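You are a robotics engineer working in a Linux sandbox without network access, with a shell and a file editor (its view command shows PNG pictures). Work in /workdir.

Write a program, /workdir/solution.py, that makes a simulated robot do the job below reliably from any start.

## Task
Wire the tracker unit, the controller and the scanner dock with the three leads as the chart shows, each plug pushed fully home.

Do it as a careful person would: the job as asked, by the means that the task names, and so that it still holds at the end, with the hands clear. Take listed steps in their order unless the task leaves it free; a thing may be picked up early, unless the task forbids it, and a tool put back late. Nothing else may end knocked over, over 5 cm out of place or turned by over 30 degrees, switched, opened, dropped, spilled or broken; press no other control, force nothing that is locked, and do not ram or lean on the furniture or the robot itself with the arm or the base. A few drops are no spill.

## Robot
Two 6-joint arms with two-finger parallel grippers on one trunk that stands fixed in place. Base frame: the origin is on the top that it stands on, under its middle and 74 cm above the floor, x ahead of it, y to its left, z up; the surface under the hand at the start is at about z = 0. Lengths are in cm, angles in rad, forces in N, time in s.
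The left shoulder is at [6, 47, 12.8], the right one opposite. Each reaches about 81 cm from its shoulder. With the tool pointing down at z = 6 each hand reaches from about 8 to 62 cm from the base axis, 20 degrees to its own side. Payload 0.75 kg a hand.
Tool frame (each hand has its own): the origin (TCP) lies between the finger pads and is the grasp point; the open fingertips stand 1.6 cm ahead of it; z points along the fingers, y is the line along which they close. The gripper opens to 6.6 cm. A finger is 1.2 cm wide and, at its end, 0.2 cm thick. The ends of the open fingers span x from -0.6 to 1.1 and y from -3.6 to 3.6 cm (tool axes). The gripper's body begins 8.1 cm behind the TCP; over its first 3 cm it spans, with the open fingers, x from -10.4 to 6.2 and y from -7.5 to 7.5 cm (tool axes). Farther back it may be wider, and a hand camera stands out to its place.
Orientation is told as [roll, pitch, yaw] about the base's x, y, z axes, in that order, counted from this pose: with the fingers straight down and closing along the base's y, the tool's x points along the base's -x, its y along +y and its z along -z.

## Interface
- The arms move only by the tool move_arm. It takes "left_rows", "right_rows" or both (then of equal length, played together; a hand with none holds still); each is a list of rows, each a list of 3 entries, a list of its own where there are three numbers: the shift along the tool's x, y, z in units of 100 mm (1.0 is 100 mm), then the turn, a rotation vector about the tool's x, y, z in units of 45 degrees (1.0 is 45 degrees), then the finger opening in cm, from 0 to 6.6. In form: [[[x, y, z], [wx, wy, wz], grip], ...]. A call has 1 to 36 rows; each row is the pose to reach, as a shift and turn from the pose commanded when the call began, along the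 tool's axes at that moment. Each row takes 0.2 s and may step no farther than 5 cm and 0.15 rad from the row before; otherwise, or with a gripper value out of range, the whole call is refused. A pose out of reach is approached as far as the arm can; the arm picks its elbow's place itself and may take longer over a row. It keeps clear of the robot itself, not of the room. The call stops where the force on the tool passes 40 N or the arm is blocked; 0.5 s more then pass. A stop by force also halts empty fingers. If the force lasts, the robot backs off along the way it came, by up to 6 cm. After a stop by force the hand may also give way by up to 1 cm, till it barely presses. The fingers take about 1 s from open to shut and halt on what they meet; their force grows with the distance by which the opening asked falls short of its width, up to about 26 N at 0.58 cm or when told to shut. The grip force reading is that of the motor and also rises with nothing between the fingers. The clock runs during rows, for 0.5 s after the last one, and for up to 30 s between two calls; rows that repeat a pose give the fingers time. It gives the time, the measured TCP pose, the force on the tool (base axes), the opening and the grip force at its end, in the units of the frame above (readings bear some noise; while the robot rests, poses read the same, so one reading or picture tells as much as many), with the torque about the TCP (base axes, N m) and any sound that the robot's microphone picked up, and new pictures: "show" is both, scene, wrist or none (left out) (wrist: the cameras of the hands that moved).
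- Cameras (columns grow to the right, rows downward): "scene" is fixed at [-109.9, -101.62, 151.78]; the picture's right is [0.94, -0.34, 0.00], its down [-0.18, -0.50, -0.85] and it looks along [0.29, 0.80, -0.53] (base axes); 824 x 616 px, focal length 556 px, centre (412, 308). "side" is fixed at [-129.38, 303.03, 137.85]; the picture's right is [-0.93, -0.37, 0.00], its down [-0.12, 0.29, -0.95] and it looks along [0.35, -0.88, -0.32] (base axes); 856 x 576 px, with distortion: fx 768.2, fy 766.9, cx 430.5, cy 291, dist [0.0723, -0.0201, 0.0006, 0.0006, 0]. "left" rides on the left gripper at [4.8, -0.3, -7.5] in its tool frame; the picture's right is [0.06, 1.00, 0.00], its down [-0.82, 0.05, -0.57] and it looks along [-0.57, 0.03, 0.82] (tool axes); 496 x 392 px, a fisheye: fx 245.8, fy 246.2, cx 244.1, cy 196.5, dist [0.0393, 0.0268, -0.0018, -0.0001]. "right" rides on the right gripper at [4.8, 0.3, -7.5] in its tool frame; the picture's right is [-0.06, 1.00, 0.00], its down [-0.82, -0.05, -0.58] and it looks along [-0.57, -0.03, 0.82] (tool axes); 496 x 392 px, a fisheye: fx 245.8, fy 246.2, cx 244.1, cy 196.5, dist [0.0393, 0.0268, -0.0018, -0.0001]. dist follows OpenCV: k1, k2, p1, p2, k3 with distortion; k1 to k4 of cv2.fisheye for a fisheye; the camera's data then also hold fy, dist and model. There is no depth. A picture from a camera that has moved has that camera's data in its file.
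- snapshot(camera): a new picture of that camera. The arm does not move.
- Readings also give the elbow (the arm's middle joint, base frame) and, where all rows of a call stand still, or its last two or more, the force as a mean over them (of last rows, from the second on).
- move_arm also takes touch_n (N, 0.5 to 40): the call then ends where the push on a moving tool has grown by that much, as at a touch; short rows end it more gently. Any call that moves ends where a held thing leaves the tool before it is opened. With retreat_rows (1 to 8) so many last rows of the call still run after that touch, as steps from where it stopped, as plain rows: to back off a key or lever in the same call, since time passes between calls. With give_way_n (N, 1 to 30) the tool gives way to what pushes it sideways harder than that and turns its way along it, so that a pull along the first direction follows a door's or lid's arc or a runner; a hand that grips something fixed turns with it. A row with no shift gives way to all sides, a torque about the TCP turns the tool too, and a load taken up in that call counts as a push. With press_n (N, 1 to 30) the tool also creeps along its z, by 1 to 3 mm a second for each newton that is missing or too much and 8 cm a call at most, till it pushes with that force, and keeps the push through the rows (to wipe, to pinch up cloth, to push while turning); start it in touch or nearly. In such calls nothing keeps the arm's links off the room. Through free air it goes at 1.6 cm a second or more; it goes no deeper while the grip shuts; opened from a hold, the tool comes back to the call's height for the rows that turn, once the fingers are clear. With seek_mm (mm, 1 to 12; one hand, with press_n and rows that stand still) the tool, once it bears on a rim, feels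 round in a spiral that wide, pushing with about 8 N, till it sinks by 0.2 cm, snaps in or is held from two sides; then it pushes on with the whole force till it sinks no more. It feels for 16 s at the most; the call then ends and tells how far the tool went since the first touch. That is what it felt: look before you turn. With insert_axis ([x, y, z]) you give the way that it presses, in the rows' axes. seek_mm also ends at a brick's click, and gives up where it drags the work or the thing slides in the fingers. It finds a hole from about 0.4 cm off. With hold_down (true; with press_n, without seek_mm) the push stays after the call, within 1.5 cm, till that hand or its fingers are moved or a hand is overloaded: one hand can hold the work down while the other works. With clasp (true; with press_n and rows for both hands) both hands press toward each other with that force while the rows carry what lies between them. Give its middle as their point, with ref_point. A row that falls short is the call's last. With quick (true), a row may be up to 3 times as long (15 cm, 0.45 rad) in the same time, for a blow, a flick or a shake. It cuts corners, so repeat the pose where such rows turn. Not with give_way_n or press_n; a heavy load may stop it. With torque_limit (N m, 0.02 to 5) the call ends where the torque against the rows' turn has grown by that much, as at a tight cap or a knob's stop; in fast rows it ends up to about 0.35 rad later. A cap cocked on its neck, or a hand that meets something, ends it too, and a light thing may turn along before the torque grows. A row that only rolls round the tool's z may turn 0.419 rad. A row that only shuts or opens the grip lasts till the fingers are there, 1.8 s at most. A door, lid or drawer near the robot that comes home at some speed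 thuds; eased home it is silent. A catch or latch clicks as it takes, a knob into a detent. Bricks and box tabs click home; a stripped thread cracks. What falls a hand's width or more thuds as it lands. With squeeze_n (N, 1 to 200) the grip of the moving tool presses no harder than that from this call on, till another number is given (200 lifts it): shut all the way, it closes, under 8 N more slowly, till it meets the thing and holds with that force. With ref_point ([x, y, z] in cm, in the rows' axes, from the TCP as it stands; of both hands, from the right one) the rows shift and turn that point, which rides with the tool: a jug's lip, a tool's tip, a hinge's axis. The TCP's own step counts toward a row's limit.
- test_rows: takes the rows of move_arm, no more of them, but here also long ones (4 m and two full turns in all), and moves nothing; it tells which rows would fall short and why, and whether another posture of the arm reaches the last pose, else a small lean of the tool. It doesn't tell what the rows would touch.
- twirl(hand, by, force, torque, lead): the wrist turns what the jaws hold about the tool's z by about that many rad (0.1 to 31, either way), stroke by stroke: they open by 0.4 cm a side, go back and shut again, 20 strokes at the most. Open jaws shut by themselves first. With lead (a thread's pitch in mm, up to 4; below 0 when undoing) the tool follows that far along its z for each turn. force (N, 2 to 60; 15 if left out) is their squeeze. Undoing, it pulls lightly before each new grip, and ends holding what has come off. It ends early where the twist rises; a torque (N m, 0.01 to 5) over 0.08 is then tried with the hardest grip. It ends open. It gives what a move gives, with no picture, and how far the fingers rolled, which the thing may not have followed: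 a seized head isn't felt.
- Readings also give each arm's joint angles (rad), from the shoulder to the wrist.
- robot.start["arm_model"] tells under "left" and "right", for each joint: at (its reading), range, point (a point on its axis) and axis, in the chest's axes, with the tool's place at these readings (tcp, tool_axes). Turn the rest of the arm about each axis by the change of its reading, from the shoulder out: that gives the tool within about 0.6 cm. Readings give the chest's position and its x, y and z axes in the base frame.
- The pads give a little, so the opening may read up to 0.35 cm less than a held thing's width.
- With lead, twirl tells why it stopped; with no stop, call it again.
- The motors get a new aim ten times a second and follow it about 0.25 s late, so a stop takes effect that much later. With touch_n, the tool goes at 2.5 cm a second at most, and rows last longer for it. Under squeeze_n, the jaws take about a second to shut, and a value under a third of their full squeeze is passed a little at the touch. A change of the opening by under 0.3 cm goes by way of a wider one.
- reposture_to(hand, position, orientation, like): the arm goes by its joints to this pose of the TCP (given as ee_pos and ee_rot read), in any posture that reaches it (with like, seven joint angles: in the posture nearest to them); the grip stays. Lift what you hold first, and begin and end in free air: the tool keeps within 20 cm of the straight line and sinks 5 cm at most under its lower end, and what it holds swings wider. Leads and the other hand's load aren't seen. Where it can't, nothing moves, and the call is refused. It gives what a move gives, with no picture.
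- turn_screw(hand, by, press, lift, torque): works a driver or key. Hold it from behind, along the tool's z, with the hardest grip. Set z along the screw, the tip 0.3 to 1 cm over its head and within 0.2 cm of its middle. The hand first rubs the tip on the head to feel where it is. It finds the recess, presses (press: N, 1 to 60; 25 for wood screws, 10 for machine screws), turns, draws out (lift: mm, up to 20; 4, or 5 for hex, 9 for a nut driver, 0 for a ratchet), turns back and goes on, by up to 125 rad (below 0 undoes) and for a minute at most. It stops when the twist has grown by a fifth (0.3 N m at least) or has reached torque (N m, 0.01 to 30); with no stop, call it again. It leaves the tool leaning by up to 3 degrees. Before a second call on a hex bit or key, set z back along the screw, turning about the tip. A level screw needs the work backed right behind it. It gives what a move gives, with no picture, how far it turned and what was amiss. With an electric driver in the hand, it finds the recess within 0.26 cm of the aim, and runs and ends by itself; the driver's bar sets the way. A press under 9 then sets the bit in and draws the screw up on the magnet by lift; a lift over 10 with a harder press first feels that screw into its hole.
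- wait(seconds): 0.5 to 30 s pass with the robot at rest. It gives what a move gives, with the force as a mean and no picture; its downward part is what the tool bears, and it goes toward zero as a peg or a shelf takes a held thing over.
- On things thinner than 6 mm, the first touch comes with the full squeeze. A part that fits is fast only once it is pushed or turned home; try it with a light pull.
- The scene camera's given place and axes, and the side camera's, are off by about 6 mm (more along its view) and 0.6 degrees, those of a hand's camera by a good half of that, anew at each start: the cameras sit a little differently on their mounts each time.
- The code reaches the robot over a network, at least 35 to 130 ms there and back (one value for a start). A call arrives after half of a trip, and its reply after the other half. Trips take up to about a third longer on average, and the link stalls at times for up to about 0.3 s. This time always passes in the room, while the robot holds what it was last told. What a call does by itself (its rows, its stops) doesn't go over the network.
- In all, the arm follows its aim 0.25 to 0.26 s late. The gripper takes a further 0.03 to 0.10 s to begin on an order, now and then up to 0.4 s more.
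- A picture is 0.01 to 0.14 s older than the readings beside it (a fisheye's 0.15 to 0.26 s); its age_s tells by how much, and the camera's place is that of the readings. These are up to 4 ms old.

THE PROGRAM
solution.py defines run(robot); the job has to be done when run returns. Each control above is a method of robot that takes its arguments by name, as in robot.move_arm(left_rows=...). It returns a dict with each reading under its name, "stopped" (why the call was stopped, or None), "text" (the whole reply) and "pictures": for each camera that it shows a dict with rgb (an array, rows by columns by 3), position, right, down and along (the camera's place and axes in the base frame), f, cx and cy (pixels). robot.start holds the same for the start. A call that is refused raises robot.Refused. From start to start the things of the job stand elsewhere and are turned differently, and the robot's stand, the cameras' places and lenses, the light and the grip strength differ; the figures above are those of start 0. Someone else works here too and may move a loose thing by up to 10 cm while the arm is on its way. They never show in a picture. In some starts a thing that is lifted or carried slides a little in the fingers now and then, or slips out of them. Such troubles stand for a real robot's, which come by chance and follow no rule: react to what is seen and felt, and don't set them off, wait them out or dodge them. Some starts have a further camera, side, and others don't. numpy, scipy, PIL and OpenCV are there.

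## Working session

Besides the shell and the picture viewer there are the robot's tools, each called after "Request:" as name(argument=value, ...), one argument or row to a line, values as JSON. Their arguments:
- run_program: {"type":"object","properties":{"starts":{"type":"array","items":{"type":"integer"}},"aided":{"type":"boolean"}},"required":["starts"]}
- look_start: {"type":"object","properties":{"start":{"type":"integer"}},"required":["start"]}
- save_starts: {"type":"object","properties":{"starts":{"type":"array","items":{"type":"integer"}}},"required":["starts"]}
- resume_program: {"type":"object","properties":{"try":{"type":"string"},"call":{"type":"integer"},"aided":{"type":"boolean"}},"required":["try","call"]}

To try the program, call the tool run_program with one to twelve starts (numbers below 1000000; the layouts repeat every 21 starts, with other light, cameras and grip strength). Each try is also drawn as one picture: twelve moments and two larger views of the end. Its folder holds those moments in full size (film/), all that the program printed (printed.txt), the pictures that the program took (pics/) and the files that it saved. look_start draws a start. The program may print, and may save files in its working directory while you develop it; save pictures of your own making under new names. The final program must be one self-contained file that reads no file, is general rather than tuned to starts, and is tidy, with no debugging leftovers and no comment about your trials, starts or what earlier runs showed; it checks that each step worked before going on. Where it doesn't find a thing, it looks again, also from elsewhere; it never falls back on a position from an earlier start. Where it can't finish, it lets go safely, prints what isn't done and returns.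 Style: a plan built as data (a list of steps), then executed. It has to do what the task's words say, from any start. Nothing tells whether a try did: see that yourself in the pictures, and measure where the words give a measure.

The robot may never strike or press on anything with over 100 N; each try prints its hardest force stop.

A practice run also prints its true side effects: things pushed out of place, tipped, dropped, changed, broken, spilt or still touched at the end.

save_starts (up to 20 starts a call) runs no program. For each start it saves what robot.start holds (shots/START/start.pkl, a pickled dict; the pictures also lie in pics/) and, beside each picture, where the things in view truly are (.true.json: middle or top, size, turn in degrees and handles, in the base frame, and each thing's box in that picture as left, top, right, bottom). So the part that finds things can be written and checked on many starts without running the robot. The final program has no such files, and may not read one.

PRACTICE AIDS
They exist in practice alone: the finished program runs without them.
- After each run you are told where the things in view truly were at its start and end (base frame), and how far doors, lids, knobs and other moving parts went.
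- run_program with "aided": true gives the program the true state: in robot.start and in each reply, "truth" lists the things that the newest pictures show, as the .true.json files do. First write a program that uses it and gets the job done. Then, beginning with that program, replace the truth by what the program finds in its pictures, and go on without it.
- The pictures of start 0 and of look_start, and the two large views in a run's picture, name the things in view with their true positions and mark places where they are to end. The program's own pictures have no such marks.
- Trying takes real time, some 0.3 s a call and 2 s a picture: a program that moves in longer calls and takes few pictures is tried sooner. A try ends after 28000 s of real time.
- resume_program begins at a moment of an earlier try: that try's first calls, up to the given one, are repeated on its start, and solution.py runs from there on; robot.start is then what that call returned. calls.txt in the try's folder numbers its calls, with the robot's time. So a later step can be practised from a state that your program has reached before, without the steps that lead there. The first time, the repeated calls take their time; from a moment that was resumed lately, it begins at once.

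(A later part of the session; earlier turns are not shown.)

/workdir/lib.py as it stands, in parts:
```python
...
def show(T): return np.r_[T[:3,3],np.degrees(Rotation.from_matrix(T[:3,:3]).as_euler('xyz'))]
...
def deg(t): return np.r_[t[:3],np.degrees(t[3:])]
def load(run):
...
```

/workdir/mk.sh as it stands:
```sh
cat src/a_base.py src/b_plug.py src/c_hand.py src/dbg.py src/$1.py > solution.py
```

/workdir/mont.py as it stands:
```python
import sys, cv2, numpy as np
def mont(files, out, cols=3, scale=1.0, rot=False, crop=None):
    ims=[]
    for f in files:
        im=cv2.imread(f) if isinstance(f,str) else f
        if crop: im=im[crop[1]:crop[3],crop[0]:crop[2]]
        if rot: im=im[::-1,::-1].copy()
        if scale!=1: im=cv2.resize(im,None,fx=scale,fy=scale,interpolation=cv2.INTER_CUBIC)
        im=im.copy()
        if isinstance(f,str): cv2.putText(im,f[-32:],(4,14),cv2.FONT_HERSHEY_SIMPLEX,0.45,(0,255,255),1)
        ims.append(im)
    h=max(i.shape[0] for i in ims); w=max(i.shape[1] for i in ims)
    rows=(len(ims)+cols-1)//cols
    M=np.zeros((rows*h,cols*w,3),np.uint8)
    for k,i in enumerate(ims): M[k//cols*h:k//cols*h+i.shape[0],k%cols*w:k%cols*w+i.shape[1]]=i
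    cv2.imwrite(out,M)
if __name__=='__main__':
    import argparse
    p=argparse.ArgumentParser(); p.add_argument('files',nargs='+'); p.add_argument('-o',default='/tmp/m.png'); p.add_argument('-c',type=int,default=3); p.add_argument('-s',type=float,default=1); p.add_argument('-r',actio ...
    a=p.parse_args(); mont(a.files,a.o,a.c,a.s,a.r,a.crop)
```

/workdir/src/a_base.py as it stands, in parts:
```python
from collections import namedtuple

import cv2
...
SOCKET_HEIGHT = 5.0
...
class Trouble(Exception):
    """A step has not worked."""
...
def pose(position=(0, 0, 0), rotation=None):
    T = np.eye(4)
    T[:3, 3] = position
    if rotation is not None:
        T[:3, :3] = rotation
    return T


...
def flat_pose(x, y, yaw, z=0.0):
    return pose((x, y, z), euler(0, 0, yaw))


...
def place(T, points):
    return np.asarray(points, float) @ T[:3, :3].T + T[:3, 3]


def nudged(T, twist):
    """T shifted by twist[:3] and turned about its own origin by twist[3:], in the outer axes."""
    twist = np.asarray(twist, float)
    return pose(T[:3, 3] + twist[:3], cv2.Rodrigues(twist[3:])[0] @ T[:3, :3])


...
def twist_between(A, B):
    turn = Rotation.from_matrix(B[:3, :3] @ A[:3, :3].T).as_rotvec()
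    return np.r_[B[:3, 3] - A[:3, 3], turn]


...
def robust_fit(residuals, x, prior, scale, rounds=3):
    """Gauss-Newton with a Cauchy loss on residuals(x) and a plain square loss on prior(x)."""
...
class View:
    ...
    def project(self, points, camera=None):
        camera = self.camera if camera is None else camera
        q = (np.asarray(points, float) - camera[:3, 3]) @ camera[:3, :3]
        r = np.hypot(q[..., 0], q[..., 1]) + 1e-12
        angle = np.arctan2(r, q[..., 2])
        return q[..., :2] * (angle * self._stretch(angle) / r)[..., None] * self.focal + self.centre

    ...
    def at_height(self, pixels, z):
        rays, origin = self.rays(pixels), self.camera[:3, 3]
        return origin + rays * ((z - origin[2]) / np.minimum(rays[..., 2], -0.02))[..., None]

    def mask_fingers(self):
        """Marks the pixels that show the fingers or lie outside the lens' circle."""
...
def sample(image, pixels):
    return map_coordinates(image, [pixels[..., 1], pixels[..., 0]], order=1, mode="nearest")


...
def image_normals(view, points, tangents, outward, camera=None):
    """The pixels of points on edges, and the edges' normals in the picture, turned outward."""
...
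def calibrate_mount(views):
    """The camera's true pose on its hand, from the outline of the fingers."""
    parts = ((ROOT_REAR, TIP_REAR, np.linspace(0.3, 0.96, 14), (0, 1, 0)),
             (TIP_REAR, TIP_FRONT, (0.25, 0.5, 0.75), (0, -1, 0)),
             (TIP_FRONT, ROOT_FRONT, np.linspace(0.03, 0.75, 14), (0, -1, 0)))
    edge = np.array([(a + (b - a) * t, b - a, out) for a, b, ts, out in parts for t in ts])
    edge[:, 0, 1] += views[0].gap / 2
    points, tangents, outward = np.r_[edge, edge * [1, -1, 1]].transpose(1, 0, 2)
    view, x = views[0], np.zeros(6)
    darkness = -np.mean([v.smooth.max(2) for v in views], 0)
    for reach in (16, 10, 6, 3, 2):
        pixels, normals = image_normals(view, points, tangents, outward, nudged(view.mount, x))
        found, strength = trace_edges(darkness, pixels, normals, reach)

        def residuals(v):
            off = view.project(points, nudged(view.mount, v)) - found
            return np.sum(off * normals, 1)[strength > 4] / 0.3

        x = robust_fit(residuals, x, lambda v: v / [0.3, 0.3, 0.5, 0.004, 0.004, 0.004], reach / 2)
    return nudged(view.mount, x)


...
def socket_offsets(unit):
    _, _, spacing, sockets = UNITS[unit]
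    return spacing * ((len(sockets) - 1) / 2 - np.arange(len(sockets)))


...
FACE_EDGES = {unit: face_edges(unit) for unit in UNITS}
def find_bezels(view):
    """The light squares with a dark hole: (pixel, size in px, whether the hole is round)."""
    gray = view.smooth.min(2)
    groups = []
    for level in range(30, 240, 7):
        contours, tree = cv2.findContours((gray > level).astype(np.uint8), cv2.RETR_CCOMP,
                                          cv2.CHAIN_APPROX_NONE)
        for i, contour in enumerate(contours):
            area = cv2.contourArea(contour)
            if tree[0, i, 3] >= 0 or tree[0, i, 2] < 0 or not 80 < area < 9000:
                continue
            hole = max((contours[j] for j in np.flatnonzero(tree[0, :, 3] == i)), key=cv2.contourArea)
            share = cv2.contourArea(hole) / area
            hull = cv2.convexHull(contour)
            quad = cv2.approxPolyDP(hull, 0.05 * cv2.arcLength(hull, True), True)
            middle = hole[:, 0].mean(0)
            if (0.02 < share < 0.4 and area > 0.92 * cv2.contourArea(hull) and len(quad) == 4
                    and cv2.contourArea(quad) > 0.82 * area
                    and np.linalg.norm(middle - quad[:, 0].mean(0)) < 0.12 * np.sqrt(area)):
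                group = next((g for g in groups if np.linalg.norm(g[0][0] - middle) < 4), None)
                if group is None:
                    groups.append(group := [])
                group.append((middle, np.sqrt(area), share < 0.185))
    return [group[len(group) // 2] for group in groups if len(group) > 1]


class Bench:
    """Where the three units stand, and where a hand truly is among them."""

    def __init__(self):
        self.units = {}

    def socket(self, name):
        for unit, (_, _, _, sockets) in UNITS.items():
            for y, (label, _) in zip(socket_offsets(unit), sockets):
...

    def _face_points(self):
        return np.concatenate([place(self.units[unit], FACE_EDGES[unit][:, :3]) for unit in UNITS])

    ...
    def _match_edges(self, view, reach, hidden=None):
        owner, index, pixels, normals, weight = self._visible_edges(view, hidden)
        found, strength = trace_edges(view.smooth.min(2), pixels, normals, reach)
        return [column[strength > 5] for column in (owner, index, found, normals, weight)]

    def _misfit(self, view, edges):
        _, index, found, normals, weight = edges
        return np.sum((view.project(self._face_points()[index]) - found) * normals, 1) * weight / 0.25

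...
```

View /tmp/a.png

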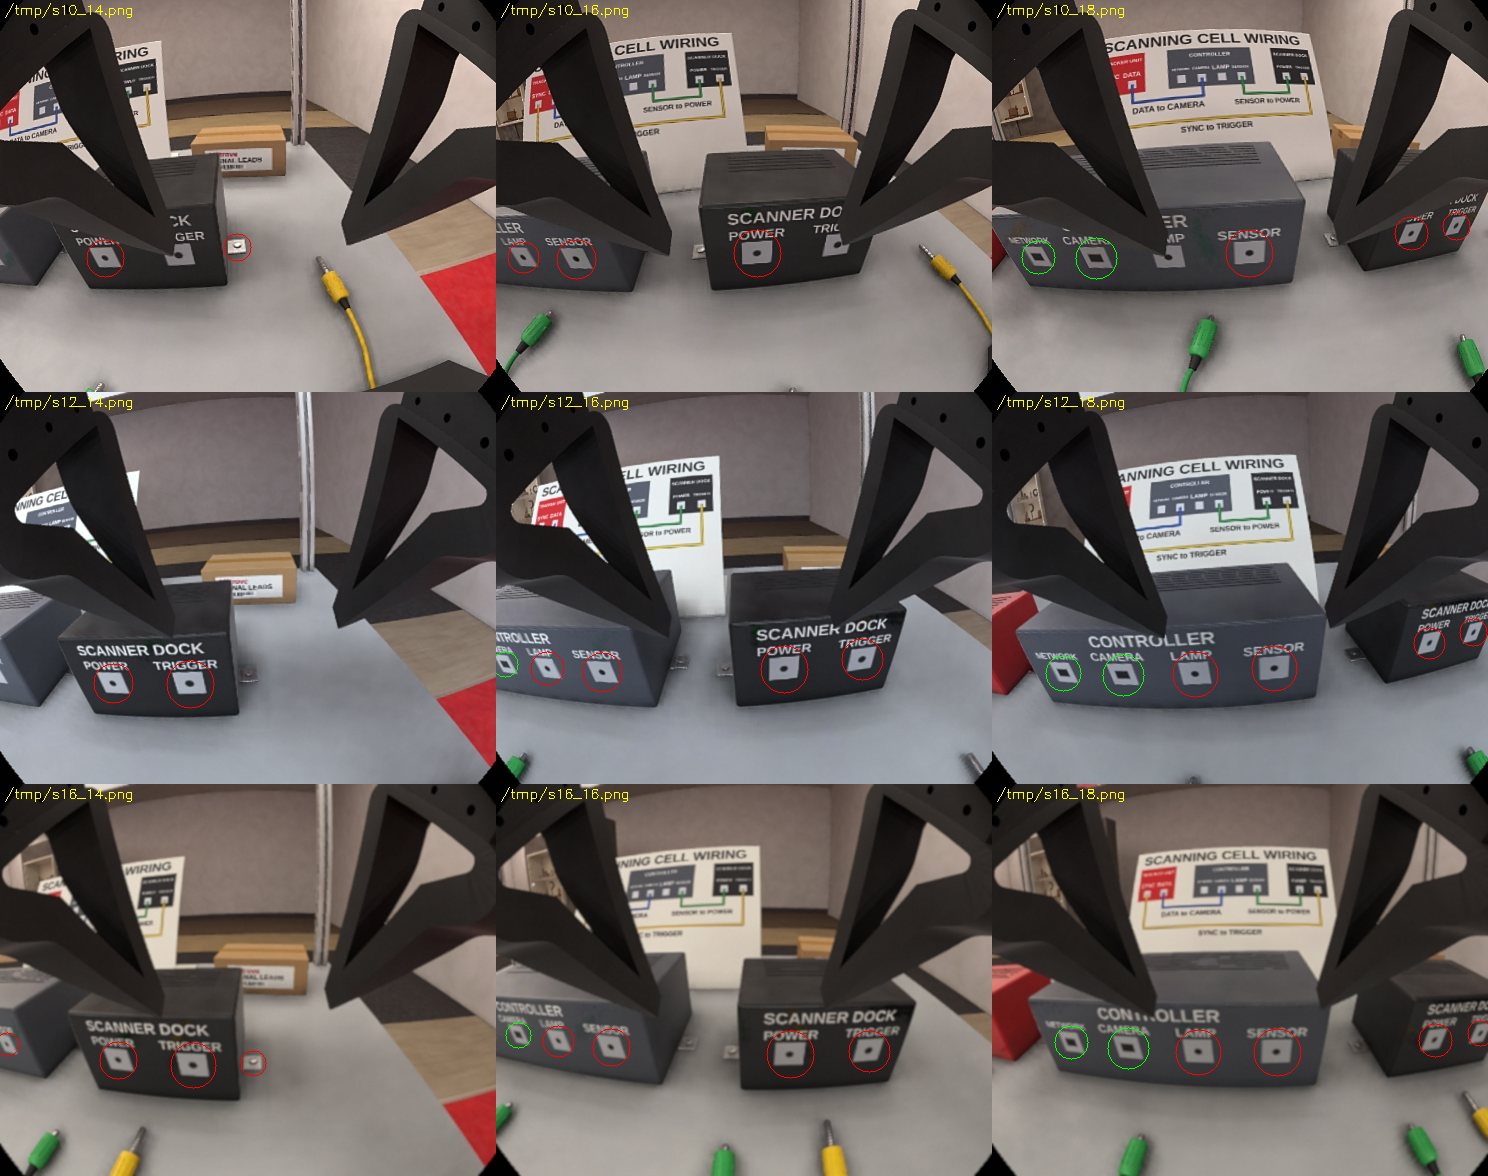

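```bash
cd /workdir; python3 - <<'E'
s=open('src/a_base.py').read()
a=s.index('class Bench:'); b=s.index('    def _face_points(self)')
s=s[:a]+'''def bezels_by_unit(view):
    """The bezels in a picture, sorted by the colour around them: (place, pixel, round hole)."""
    marks = {unit: [] for unit in UNITS}
    for pixel, is_round in find_bezels(view):
        spot = view.at_height(pixel, SOCKET_HEIGHT)
        below = view.project(spot + [[0, y, z] for y in (-1, 0, 1) for z in (-2.2, -2.8)])
        bezel = view.project(spot + [[0, y, z] for y in (-0.95, 0.95) for z in (-0.5, 0, 0.5)])
        red, green = (np.median(sample(view.smooth[..., c], below)) for c in range(2))
        light = np.median(sample(view.smooth[..., 1], bezel))
        if green < 0.75 * light and spot[0] < 45:
            unit = ("tracker unit" if red > 1.8 * green + 10 else
                    "controller" if green > 0.33 * light else "scanner dock")
            marks[unit].append((spot, pixel, is_round))
    return marks


def match_unit(unit, marks):
    """The unit's pose, as one picture has it, if that shows a bezel for each of its sockets."""
    offsets, kinds = socket_offsets(unit), [kind != "usb" for _, kind in UNITS[unit][3]]
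    for row in combinations(sorted(marks, key=lambda mark: -mark[0][1]), len(offsets)):
        spots = np.array([spot[:2] for spot, _, _ in row])
        steps = -np.diff(spots, axis=0) / UNITS[unit][2]
        across = steps.mean(0)
        if (np.abs(steps - across).max() < 0.2 and 0.72 < across[1] < 1.3 and abs(across[0]) < 0.6
                and sum(mark[2] != kind for mark, kind in zip(row, kinds)) < len(kinds) / 2):
            pairs = [((0, y, SOCKET_HEIGHT), mark[1]) for y, mark in zip(offsets, row)]
            return (*spots.mean(0), np.arctan2(-across[0], across[1])), pairs
    return None


class Bench:
    """Where the three units stand, and where a hand truly is among them."""

    def __init__(self):
        self.units = {}

    def socket(self, name):
        for unit, (_, _, _, sockets) in UNITS.items():
            for y, (label, _) in zip(socket_offsets(unit), sockets):
                if label == name:
                    return self.units[unit] @ pose((0, y, SOCKET_HEIGHT))

    def survey(self, views_by_hand):
        """Finds the units, and the true tool pose of each view, from all the views together."""
        views = [view for group in views_by_hand for view in group]
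        for view in views:
            view.tool = view.read
        marks = [bezels_by_unit(view) for view in views]
        guesses, pairs = [], []
        for unit in UNITS:
            matches = [(view, match_unit(unit, own[unit])) for view, own in zip(views, marks)]
            matches = [(view, *match) for view, match in matches if match]
            if not matches:
                raise Trouble(f"the {unit} is not found")
            guesses.append(np.median([guess for _, guess, _ in matches], 0))
            pairs += [(unit, point, view, pixel) for view, _, row in matches for point, pixel in row]

        def unpack(x):
            self.units = {unit: flat_pose(*x[3 * k:3 * k + 3]) for k, unit in enumerate(UNITS)}
            for view, error in zip(views, x[9:].reshape(-1, 6)):
                view.tool = nudged(view.read, error)

        def prior(x):
            rows, ends = [], np.cumsum([len(group) for group in views_by_hand])[:-1]
            for own in np.split(x[9:].reshape(-1, 6), ends):
                rows += [own / ([0.8] * 3 + [0.1] * 3), np.diff(own, axis=0) / ([0.3] * 3 + [0.015] * 3)]
            return np.concatenate(rows).ravel()

        def misses(v):
            unpack(v)
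            return np.ravel([view.project(place(self.units[unit], point)) - pixel
                             for unit, point, view, pixel in pairs])

        def misfits(v):
            unpack(v)
            return np.concatenate([self._misfit(view, own) for view, own in zip(views, edges)])

        x = robust_fit(misses, np.r_[np.ravel(guesses), np.zeros(6 * len(views))], prior, 10, rounds=5)
        for scale in (3, 1):
            unpack(x)
            pairs = [(unit, (0, y, SOCKET_HEIGHT), view, pixel)
                     for view, own in zip(views, marks) for unit in UNITS for _, pixel, _ in own[unit]
                     for y in socket_offsets(unit)
                     if np.linalg.norm(view.at_height(pixel, SOCKET_HEIGHT)
                                       - place(self.units[unit], (0, y, SOCKET_HEIGHT))) < 2.5]
            x = robust_fit(misses, x, prior, scale)
        for reach in (4, 3, 2):
            unpack(x)
            edges = [self._match_edges(view, reach) for view in views]
            x = robust_fit(misfits, x, prior, reach / 2)
        agreeing = np.concatenate([own[0] for own in edges])[np.abs(misfits(x)) < 2]
        for k, unit in enumerate(UNITS):
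            if np.sum(agreeing == k) < 0.9 * len(FACE_EDGES[unit]) or np.abs(prior(x)).max() > 4:
                raise Trouble(f"the {unit} is not seen clearly")

'''+s[b:]
s=s.replace("from collections import namedtuple\n","from collections import deque, namedtuple\nfrom itertools import combinations, product\n")
s=s.replace('(pixel, size in px, whether the hole is round)','(pixel, whether the hole is round)').replace("group.append((middle, np.sqrt(area), share < 0.185))","group.append((middle, share < 0.185))")
open('src/a_base.py','w').write(s)
E
cat > t12.py <<'E'
from lib import *
import time
for s in [0,2,3,6,7,9,10,11,12,15,16,18]:
    st,log,views=load(f'013_start{s}'); ks=sorted(views); vs=[views[k] for k in ks]
    G=[vs[:3],vs[5:8]]
    for g,al in zip(G,(vs[:5],vs[5:])):
        m=calibrate_mount(g)
        for v in al: v.mount=m; v.mask_fingers()
    b=Bench(); t=time.time()
    try: b.survey(G)
    except Trouble as e: print(s,e); continue
    U=list(b.units.values())
    E=[np.array([deg(twist_between(v.read,v.tool)) for v in g]) for g in G]
    print(s,'%.1fs'%(time.time()-t),[show(T)[[0,1,5]].round(1).tolist() for T in U],'gaps %.2f %.2f'%tuple(np.linalg.norm(U[i][:3,3]-U[i+1][:3,3]) for i in (0,1)),'ptp',[np.ptp(e,axis=0).round(1).tolist() for e in E])
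    cv2.imwrite(f'/tmp/m{s}.png',np.hstack([np.where((cv2.morphologyEx(v.hidden.astype(np.uint8),cv2.MORPH_GRADIENT,np.ones((2,2)))>0)[...,None],np.uint8([0,255,0]),v.rgb[...,::-1]) for v in (vs[3],vs[8])]))
E
python3 t12.py; python3 mont.py -r -c 2 -o /tmp/a.png /tmp/m{10,16,18,6}.png
```

```text
0 0.8s [[29.7, 36.1, -0.3], [29.6, 4.9, -0.2], [29.5, -26.4, -0.2]] gaps 31.27 31.23 ptp [[0.2, 0.2, 0.1, 0.7, 0.7, 0.6], [0.2, 0.1, 0.1, 0.5, 0.6, 0.5]]
2 0.7s [[28.9, 25.7, -1.0], [28.4, -5.5, -0.9], [27.8, -36.8, -0.9]] gaps 31.22 31.23 ptp [[0.2, 0.3, 0.0, 0.6, 0.3, 0.6], [0.0, 0.3, 0.1, 0.9, 0.2, 0.8]]
3 0.7s [[27.8, 36.9, 0.3], [28.0, 5.7, 0.3], [28.2, -25.4, 0.2]] gaps 31.18 31.16 ptp [[0.2, 0.2, 0.1, 0.6, 0.1, 0.5], [0.2, 0.2, 0.2, 0.3, 1.1, 0.2]]
6 0.7s [[28.8, 35.5, -0.0], [28.8, 4.2, 0.0], [28.9, -27.0, 0.1]] gaps 31.26 31.22 ptp [[0.7, 0.4, 0.3, 1.3, 0.5, 0.8], [0.3, 0.2, 0.1, 0.3, 0.6, 0.4]]
7 0.7s [[29.3, 26.6, -0.8], [28.9, -4.6, -0.7], [28.5, -35.9, -0.7]] gaps 31.24 31.25 ptp [[0.1, 0.2, 0.2, 0.5, 0.9, 0.7], [0.6, 0.1, 0.1, 0.0, 0.4, 0.1]]
9 0.8s [[27.9, 36.3, 0.3], [28.1, 5.1, 0.3], [28.3, -26.2, 0.4]] gaps 31.25 31.23 ptp [[0.3, 0.1, 0.1, 0.0, 0.4, 0.1], [0.3, 0.2, 0.3, 0.7, 0.2, 0.6]]
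10 the scanner dock is not found
11 0.8s [[28.8, 36.2, 0.1], [28.9, 4.9, 0.2], [29.0, -26.3, 0.2]] gaps 31.25 31.23 ptp [[0.4, 0.2, 0.0, 0.4, 0.2, 0.3], [0.4, 0.3, 0.0, 0.4, 0.4, 0.3]]
12 0.8s [[28.1, 36.3, 0.0], [28.2, 5.0, 0.1], [28.3, -26.2, 0.1]] gaps 31.25 31.24 ptp [[0.6, 0.3, 0.2, 1.0, 0.3, 0.8], [0.7, 0.4, 0.3, 0.7, 0.1, 0.5]]
15 0.7s [[29.3, 35.7, -1.2], [28.7, 4.4, -1.1], [28.0, -26.7, -1.2]] gaps 31.22 31.14 ptp [[0.1, 0.4, 0.0, 0.9, 0.2, 0.7], [0.1, 0.3, 0.1, 0.1, 0.8, 0.1]]
16 0.8s [[29.2, 36.2, -0.5], [28.9, 4.9, -0.4], [28.7, -26.3, -0.5]] gaps 31.26 31.17 ptp [[0.7, 0.2, 0.1, 0.7, 0.9, 0.7], [0.6, 0.3, 0.3, 0.6, 0.5, 0.6]]
18 0.7s [[27.3, 26.6, 1.7], [28.2, -4.6, 1.6], [29.1, -35.7, 1.5]] gaps 31.20 31.19 ptp [[0.3, 0.8, 0.2, 1.3, 1.2, 0.8], [0.6, 0.3, 0.2, 0.5, 0.3, 0.4]][ WARN:0@0.011] global loadsave.cpp:275 findDecoder imread_('/tmp/m10.png'): can't open/read file: check file path/integrity
Traceback (most recent call last):
  File "/workdir/mont.py", line 20, in <module>
    a=p.parse_args(); mont(a.files,a.o,a.c,a.s,a.r,a.crop)
                      ~~~~^^^^^^^^^^^^^^^^^^^^^^^^^^^^^^^^
  File "/workdir/mont.py", line 7, in mont
    if rot: im=im[::-1,::-1].copy()
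               ~~^^^^^^^^^^^
TypeError: 'NoneType' object is not subscriptable
```

View /tmp/a.png

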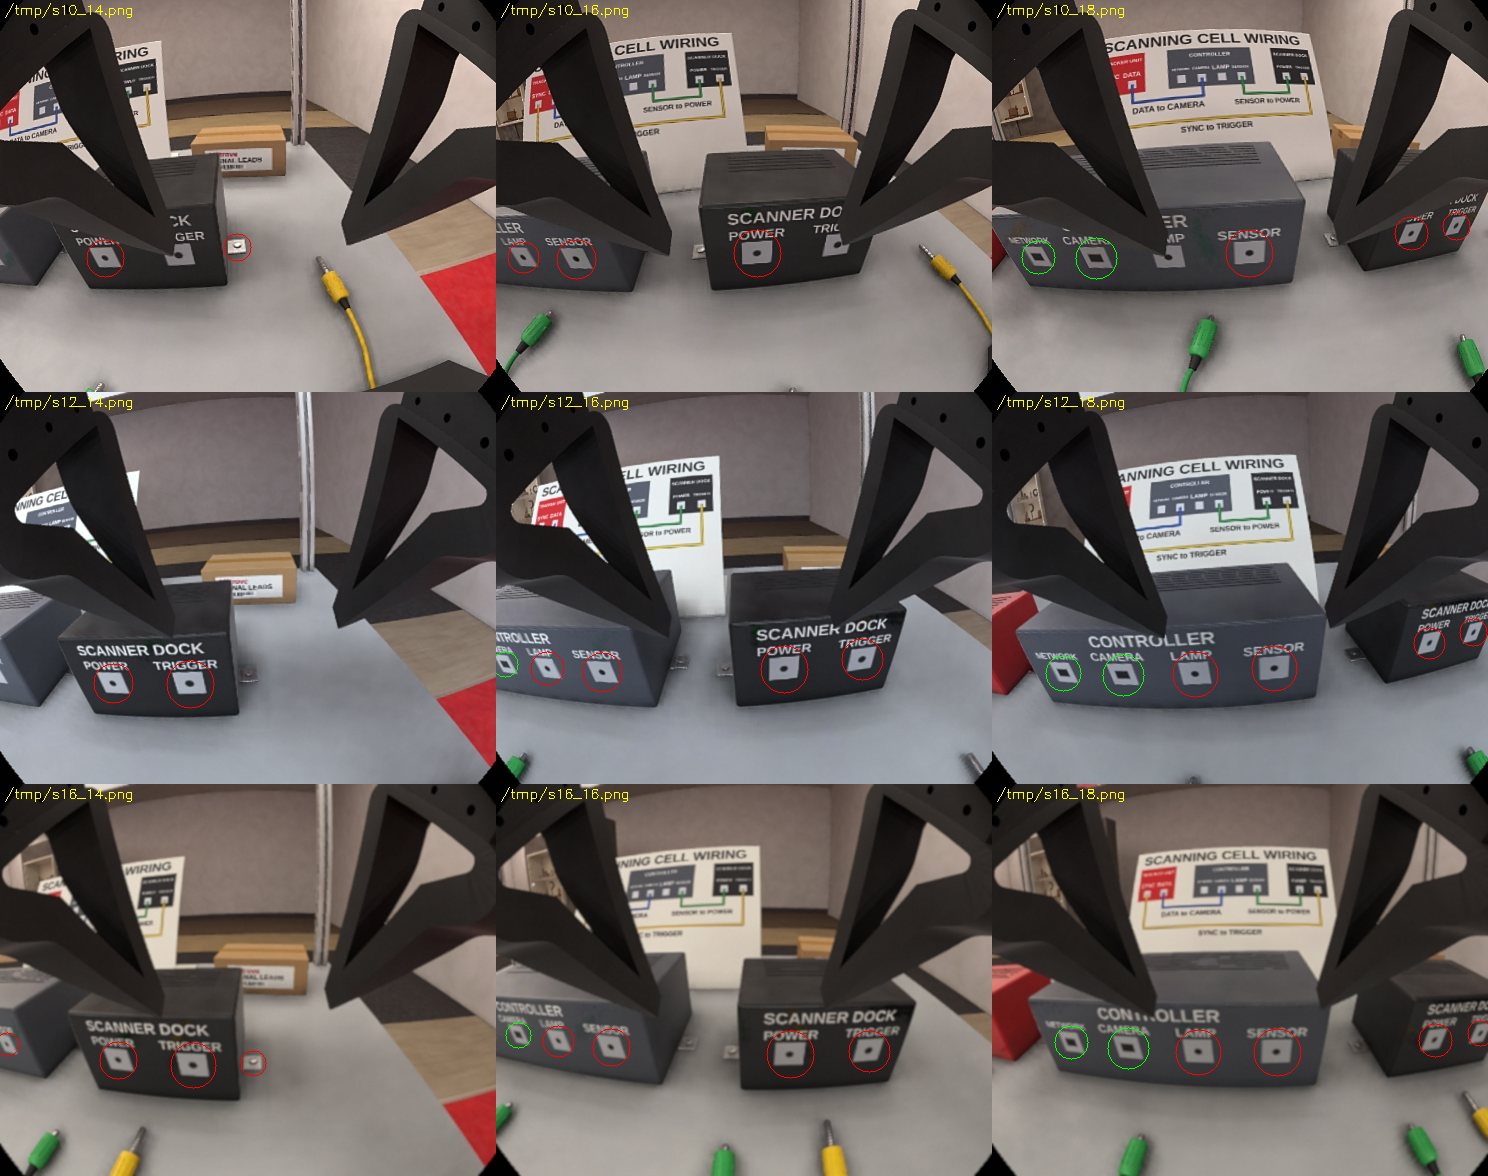

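```bash
cd /workdir; cat > t13.py <<'E'
from lib import *
R={}
for s in [0,2,3,6,7,9,10,11,12,15,16,18]:
    st,log,views=load(f'013_start{s}'); ks=sorted(views); vs=[views[k] for k in ks]
    G=[vs[:3],vs[5:8]]
    for g,al in zip(G,(vs[:5],vs[5:])):
        m=calibrate_mount(g)
        for v in al: v.mount=m; v.mask_fingers()
    out={'dock':[],'ctl':[]}
    for v in G[1]:
        for pixel,r in find_bezels(v):
            spot=v.at_height(pixel,5)
            below = v.project(spot + [[0, y, z] for y in (-1, 0, 1) for z in (-2.2, -2.8)])
            bezel = v.project(spot + [[0, y, z] for y in (-0.95, 0.95) for z in (-0.5, 0, 0.5)])
            q=np.median(sample(v.smooth[...,1],below))/np.median(sample(v.smooth[...,1],bezel))
            out['dock' if spot[1]<(-26 if s in(2,7,18) else -16) else 'ctl'].append(round(float(q),2))
            if s==10: print(spot,q)
    print(s,out,vs[5].focal)
    cv2.imwrite(f'/tmp/m{s}.png',np.hstack([np.where((cv2.morphologyEx(v.hidden.astype(np.uint8),cv2.MORPH_GRADIENT,np.ones((2,2)))>0)[...,None],np.uint8([0,255,0]),v.rgb[...,::-1]) for v in (vs[3],vs[8])]))
E
python3 t13.py; python3 mont.py -r -c 2 -o /tmp/b.png /tmp/m{10,16,18,6}.png
```

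```text
0 {'dock': [0.25, 0.27, 0.92, 0.26, 0.25, 0.26, 0.35], 'ctl': [0.49, 0.42, 0.45, 0.42, 0.41, 0.39, 0.42, 0.41]} [245.8 246.2]
2 {'dock': [0.26, 0.26, 0.25, 0.26], 'ctl': [0.44, 0.46, 0.42, 0.42, 0.46, 0.43, 0.43, 0.43, 0.42, 0.43, 0.32]} [245.8 246.2]
3 {'dock': [0.26, 0.25, 0.96, 0.26, 0.26, 0.28, 0.36], 'ctl': [0.43, 0.44, 0.42, 0.46, 0.43, 0.44]} [245.8 246.2]
6 {'dock': [0.24, 0.26, 1.05, 0.26, 0.26, 0.25, 0.3], 'ctl': [0.47, 0.43, 0.44, 0.46, 0.42, 0.42, 0.42, 0.41]} [245.8 246.2]
7 {'dock': [0.21, 0.23, 0.23, 0.23, 0.3], 'ctl': [0.41, 0.44, 0.42, 0.41, 0.44, 0.41, 0.96, 0.41, 0.4, 0.4, 0.42, 0.29]} [245.8 246.2]
9 {'dock': [0.27, 0.26, 1.06, 0.27, 0.27, 0.28, 0.32], 'ctl': [0.43, 0.44, 0.45, 0.43, 0.42, 0.44]} [245.8 246.2]
[ 30.403 -20.424   5.   ] 0.28215918
[ 32.276 -34.811   5.   ] 0.82344115
[ 31.145 -21.607   5.   ] 0.25887933
[29.691 -2.163  5.   ] 0.43202975
[29.109  5.773  5.   ] 0.42609653
[ 32.1   -24.372   5.   ] 0.29138488
[29.971 11.672  5.   ] 0.45923907
[ 32.597 -33.031   5.   ] 0.341586
[30.927 -4.575  5.   ] 0.4256977
[29.471 19.795  5.   ] 0.47635546
10 {'dock': [0.28, 0.82, 0.26, 0.29, 0.34], 'ctl': [0.43, 0.43, 0.46, 0.43, 0.48]} [245.8 246.2]
11 {'dock': [0.24, 0.25, 0.91, 0.26, 0.26, 0.27, 0.31], 'ctl': [0.45, 0.42, 0.42, 0.45, 0.42, 0.42, 0.42, 0.42]} [245.8 246.2]
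12 {'dock': [0.24, 0.25, 0.24, 0.24, 0.26, 0.28], 'ctl': [0.42, 0.44, 0.47, 0.42, 0.42, 0.42, 0.42]} [245.8 246.2]
15 {'dock': [0.25, 0.23, 0.24, 0.25, 0.31, 0.27], 'ctl': [0.45, 0.42, 0.42, 0.42, 0.41, 0.44]} [245.8 246.2]
16 {'dock': [0.25, 0.27, 1.15, 0.25, 0.25, 0.25, 0.29], 'ctl': [0.51, 0.46, 0.43, 0.52, 0.41, 0.41, 0.44, 0.41]} [245.8 246.2]
18 {'dock': [0.23, 0.25, 0.25, 0.27, 0.31], 'ctl': [0.45, 0.43, 0.43, 0.42, 0.46, 0.43, 0.89, 0.42, 0.41, 0.41, 0.32, 0.41]} [245.8 246.2]
```

View /tmp/b.png

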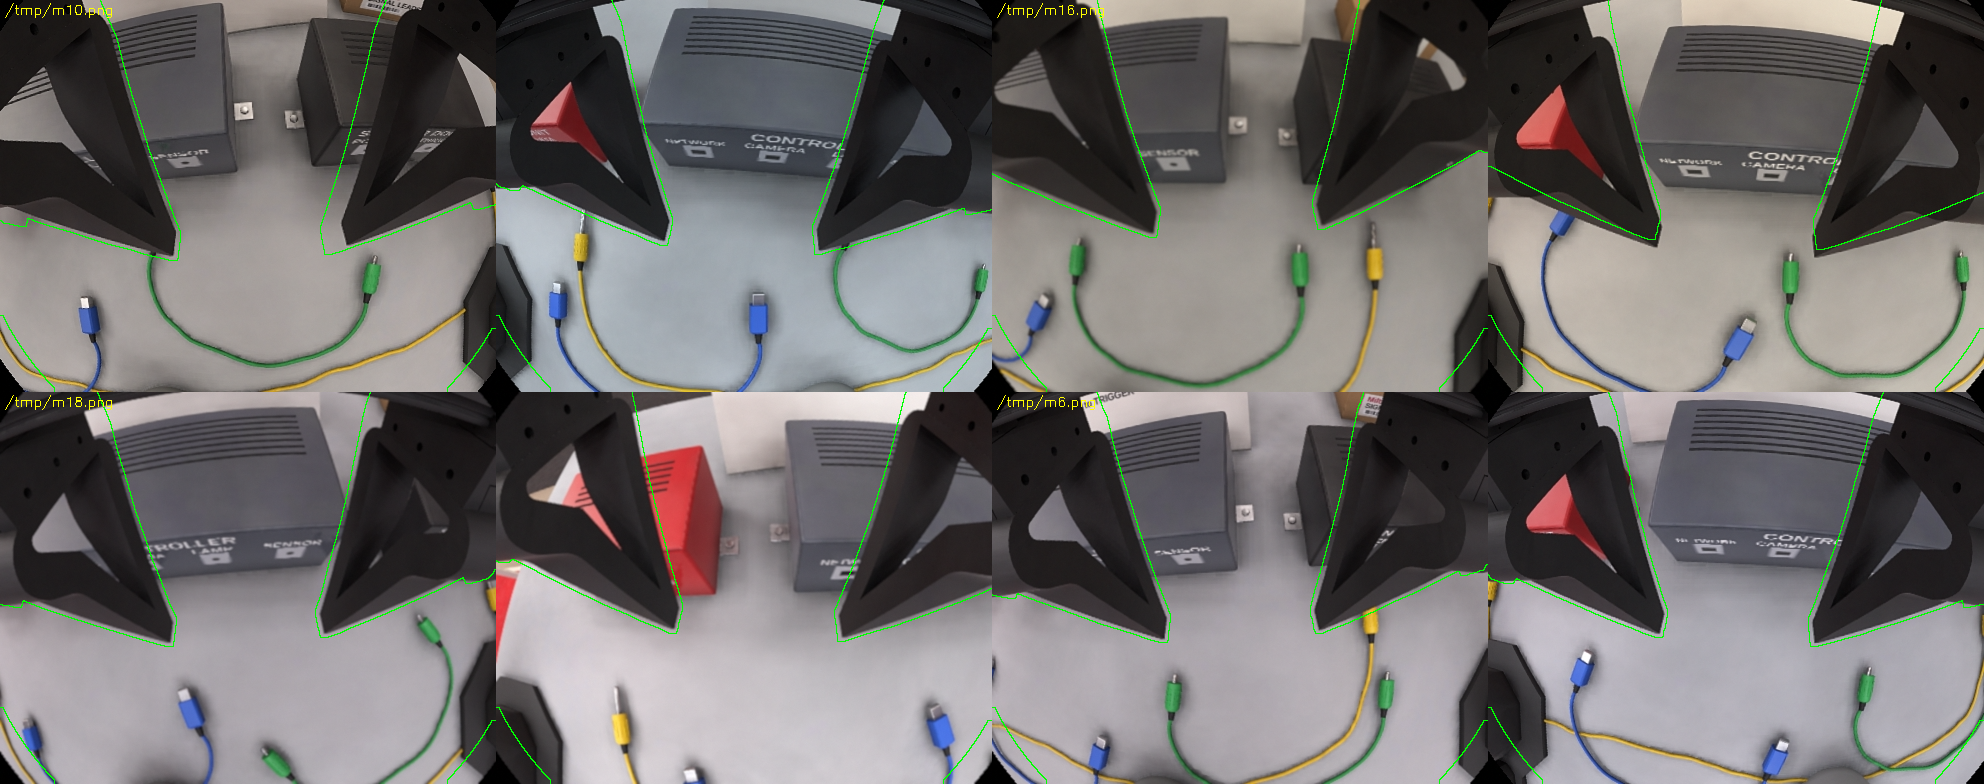

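```bash
cd /workdir; python3 - <<'E'
s=open('src/a_base.py').read()
old=s[s.index("    view, x = views[0], np.zeros(6)\n"):s.index("        pixels, normals = image_normals(view, points, tangents, outward, nudged(view.mount, x))")]
new='''    view, lights = views[0], np.minimum([v.smooth.max(2) for v in views], 130)
    darkness, brightest = -lights.mean(0), lights.max(0)
    _, normals = image_normals(view, points, tangents, outward, view.mount)
    shifts = np.array(list(product(*(np.arange(-span, span + 0.01, 0.1) for span in (0.9, 0.9, 1.4)))))
    pixels = view.project(points - shifts[:, None], view.mount)
    contrast = sample(brightest, pixels + 3 * normals) - sample(brightest, pixels - 3 * normals)
    x = np.r_[shifts[np.argmax(contrast.sum(1))], 0, 0, 0]
    for reach in (5, 3, 2, 2):
'''
s=s.replace(old,new).replace("v / [0.3, 0.3, 0.5, 0.004, 0.004, 0.004]","v / [0.5, 0.5, 0.8, 0.004, 0.004, 0.004]").replace("green > 0.33 * light","green > 0.365 * light")
open('src/a_base.py','w').write(s)
s=open('t12.py').read()
s=s.replace("m=calibrate_mount(g)","m=calibrate_mount(al); print('   ',show(m).round(2),end='')")
open('t12.py','w').write(s)
E
python3 t12.py;python3 mont.py -r -c 2 -o /tmp/b.png /tmp/m{10,16}.png
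```

```text
    [  4.95  -0.05  -7.8  -35.38   0.33  86.33]    [  4.52   0.32  -6.73 -35.13  -0.2   93.84]0 1.3s [[29.8, 36.1, -0.3], [29.6, 4.9, -0.2], [29.5, -26.4, -0.2]] gaps 31.27 31.23 ptp [[0.2, 0.2, 0.1, 0.7, 0.7, 0.6], [0.2, 0.1, 0.1, 0.5, 0.6, 0.5]]
    [  4.69  -0.33  -7.53 -35.05   0.07  86.3 ]    [  4.68   0.15  -7.84 -35.09   0.16  93.72]2 0.7s [[28.9, 25.7, -1.0], [28.4, -5.5, -0.9], [27.9, -36.8, -0.9]] gaps 31.23 31.23 ptp [[0.2, 0.3, 0.1, 0.7, 0.3, 0.6], [0.0, 0.3, 0.1, 0.9, 0.2, 0.8]]
    [  4.64  -0.31  -7.41 -34.88   0.06  86.3 ]    [  4.69   0.5   -7.69 -34.91  -0.17  93.63]3 0.8s [[27.9, 36.9, 0.3], [28.1, 5.7, 0.3], [28.3, -25.4, 0.2]] gaps 31.18 31.16 ptp [[0.2, 0.2, 0.1, 0.6, 0.1, 0.5], [0.2, 0.2, 0.2, 0.3, 1.1, 0.2]]
    [  4.76  -0.36  -7.88 -34.98  -0.06  86.56]    [  5.     0.23  -7.79 -35.39   0.03  93.63]6 0.7s [[28.9, 35.5, -0.0], [28.9, 4.2, 0.1], [28.9, -27.0, 0.1]] gaps 31.26 31.22 ptp [[0.7, 0.4, 0.3, 1.3, 0.5, 0.8], [0.3, 0.2, 0.1, 0.3, 0.6, 0.4]]
    [  4.43  -0.2   -6.72 -35.02   0.33  86.41]    [  4.68   0.05  -7.72 -35.38   0.1   93.36]7 0.7s [[29.4, 26.6, -0.8], [29.0, -4.6, -0.7], [28.6, -35.9, -0.7]] gaps 31.24 31.25 ptp [[0.1, 0.2, 0.2, 0.5, 0.9, 0.7], [0.6, 0.1, 0.1, 0.1, 0.4, 0.1]]
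    [  4.99  -0.42  -7.34 -35.37  -0.26  86.6 ]    [  4.82  -0.1   -6.77 -34.98  -0.16  93.39]9 0.7s [[28.0, 36.3, 0.3], [28.1, 5.1, 0.3], [28.3, -26.2, 0.3]] gaps 31.25 31.23 ptp [[0.3, 0.1, 0.1, 0.0, 0.4, 0.1], [0.3, 0.2, 0.3, 0.7, 0.2, 0.6]]
    [  4.81  -0.6   -7.92 -35.06   0.22  86.27]    [  4.17   0.57  -6.91 -35.05   0.18  93.4 ]10 0.7s [[29.2, 36.7, 0.1], [29.3, 5.5, 0.2], [29.4, -25.8, 0.3]] gaps 31.25 31.24 ptp [[0.3, 0.3, 0.3, 0.7, 0.6, 0.5], [0.7, 0.4, 0.1, 1.4, 0.3, 1.1]]
    [  5.15  -0.11  -7.94 -35.21  -0.03  85.98]    [  5.14   0.39  -8.07 -35.16  -0.03  93.64]11 0.7s [[28.8, 36.2, 0.1], [28.9, 4.9, 0.2], [29.0, -26.3, 0.2]] gaps 31.25 31.23 ptp [[0.4, 0.2, 0.0, 0.4, 0.2, 0.3], [0.4, 0.3, 0.0, 0.4, 0.4, 0.3]]
    [  4.53  -0.22  -6.93 -35.51   0.06  86.13]    [  4.72   0.39  -7.14 -35.24   0.35  93.54]12 0.8s [[28.2, 36.3, 0.0], [28.2, 5.0, 0.1], [28.3, -26.2, 0.1]] gaps 31.25 31.24 ptp [[0.6, 0.3, 0.2, 1.0, 0.3, 0.8], [0.7, 0.4, 0.3, 0.7, 0.1, 0.5]]
    [  4.94  -0.07  -7.44 -34.86   0.09  86.48]    [  4.67   0.28  -7.5  -34.94   0.03  93.79]15 0.8s [[29.3, 35.7, -1.2], [28.7, 4.4, -1.1], [28.1, -26.7, -1.2]] gaps 31.22 31.14 ptp [[0.1, 0.4, 0.0, 0.9, 0.2, 0.7], [0.1, 0.3, 0.1, 0.1, 0.8, 0.1]]
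    [  4.49  -0.42  -7.83 -35.11  -0.06  86.32]    [  5.04   0.09  -6.76 -35.12  -0.24  93.35]16 0.8s [[29.0, 36.2, -0.4], [28.8, 4.9, -0.3], [28.6, -26.2, -0.4]] gaps 31.26 31.17 ptp [[0.7, 0.2, 0.1, 0.7, 0.9, 0.7], [0.6, 0.3, 0.3, 0.6, 0.5, 0.6]]
    [  4.68   0.13  -6.91 -35.35   0.24  86.5 ]    [  4.82   0.05  -7.94 -34.94   0.26  93.48]18 0.7s [[27.4, 26.6, 1.7], [28.3, -4.6, 1.6], [29.1, -35.7, 1.5]] gaps 31.19 31.19 ptp [[0.3, 0.8, 0.2, 1.3, 1.2, 0.8], [0.6, 0.3, 0.2, 0.5, 0.3, 0.4]]
```

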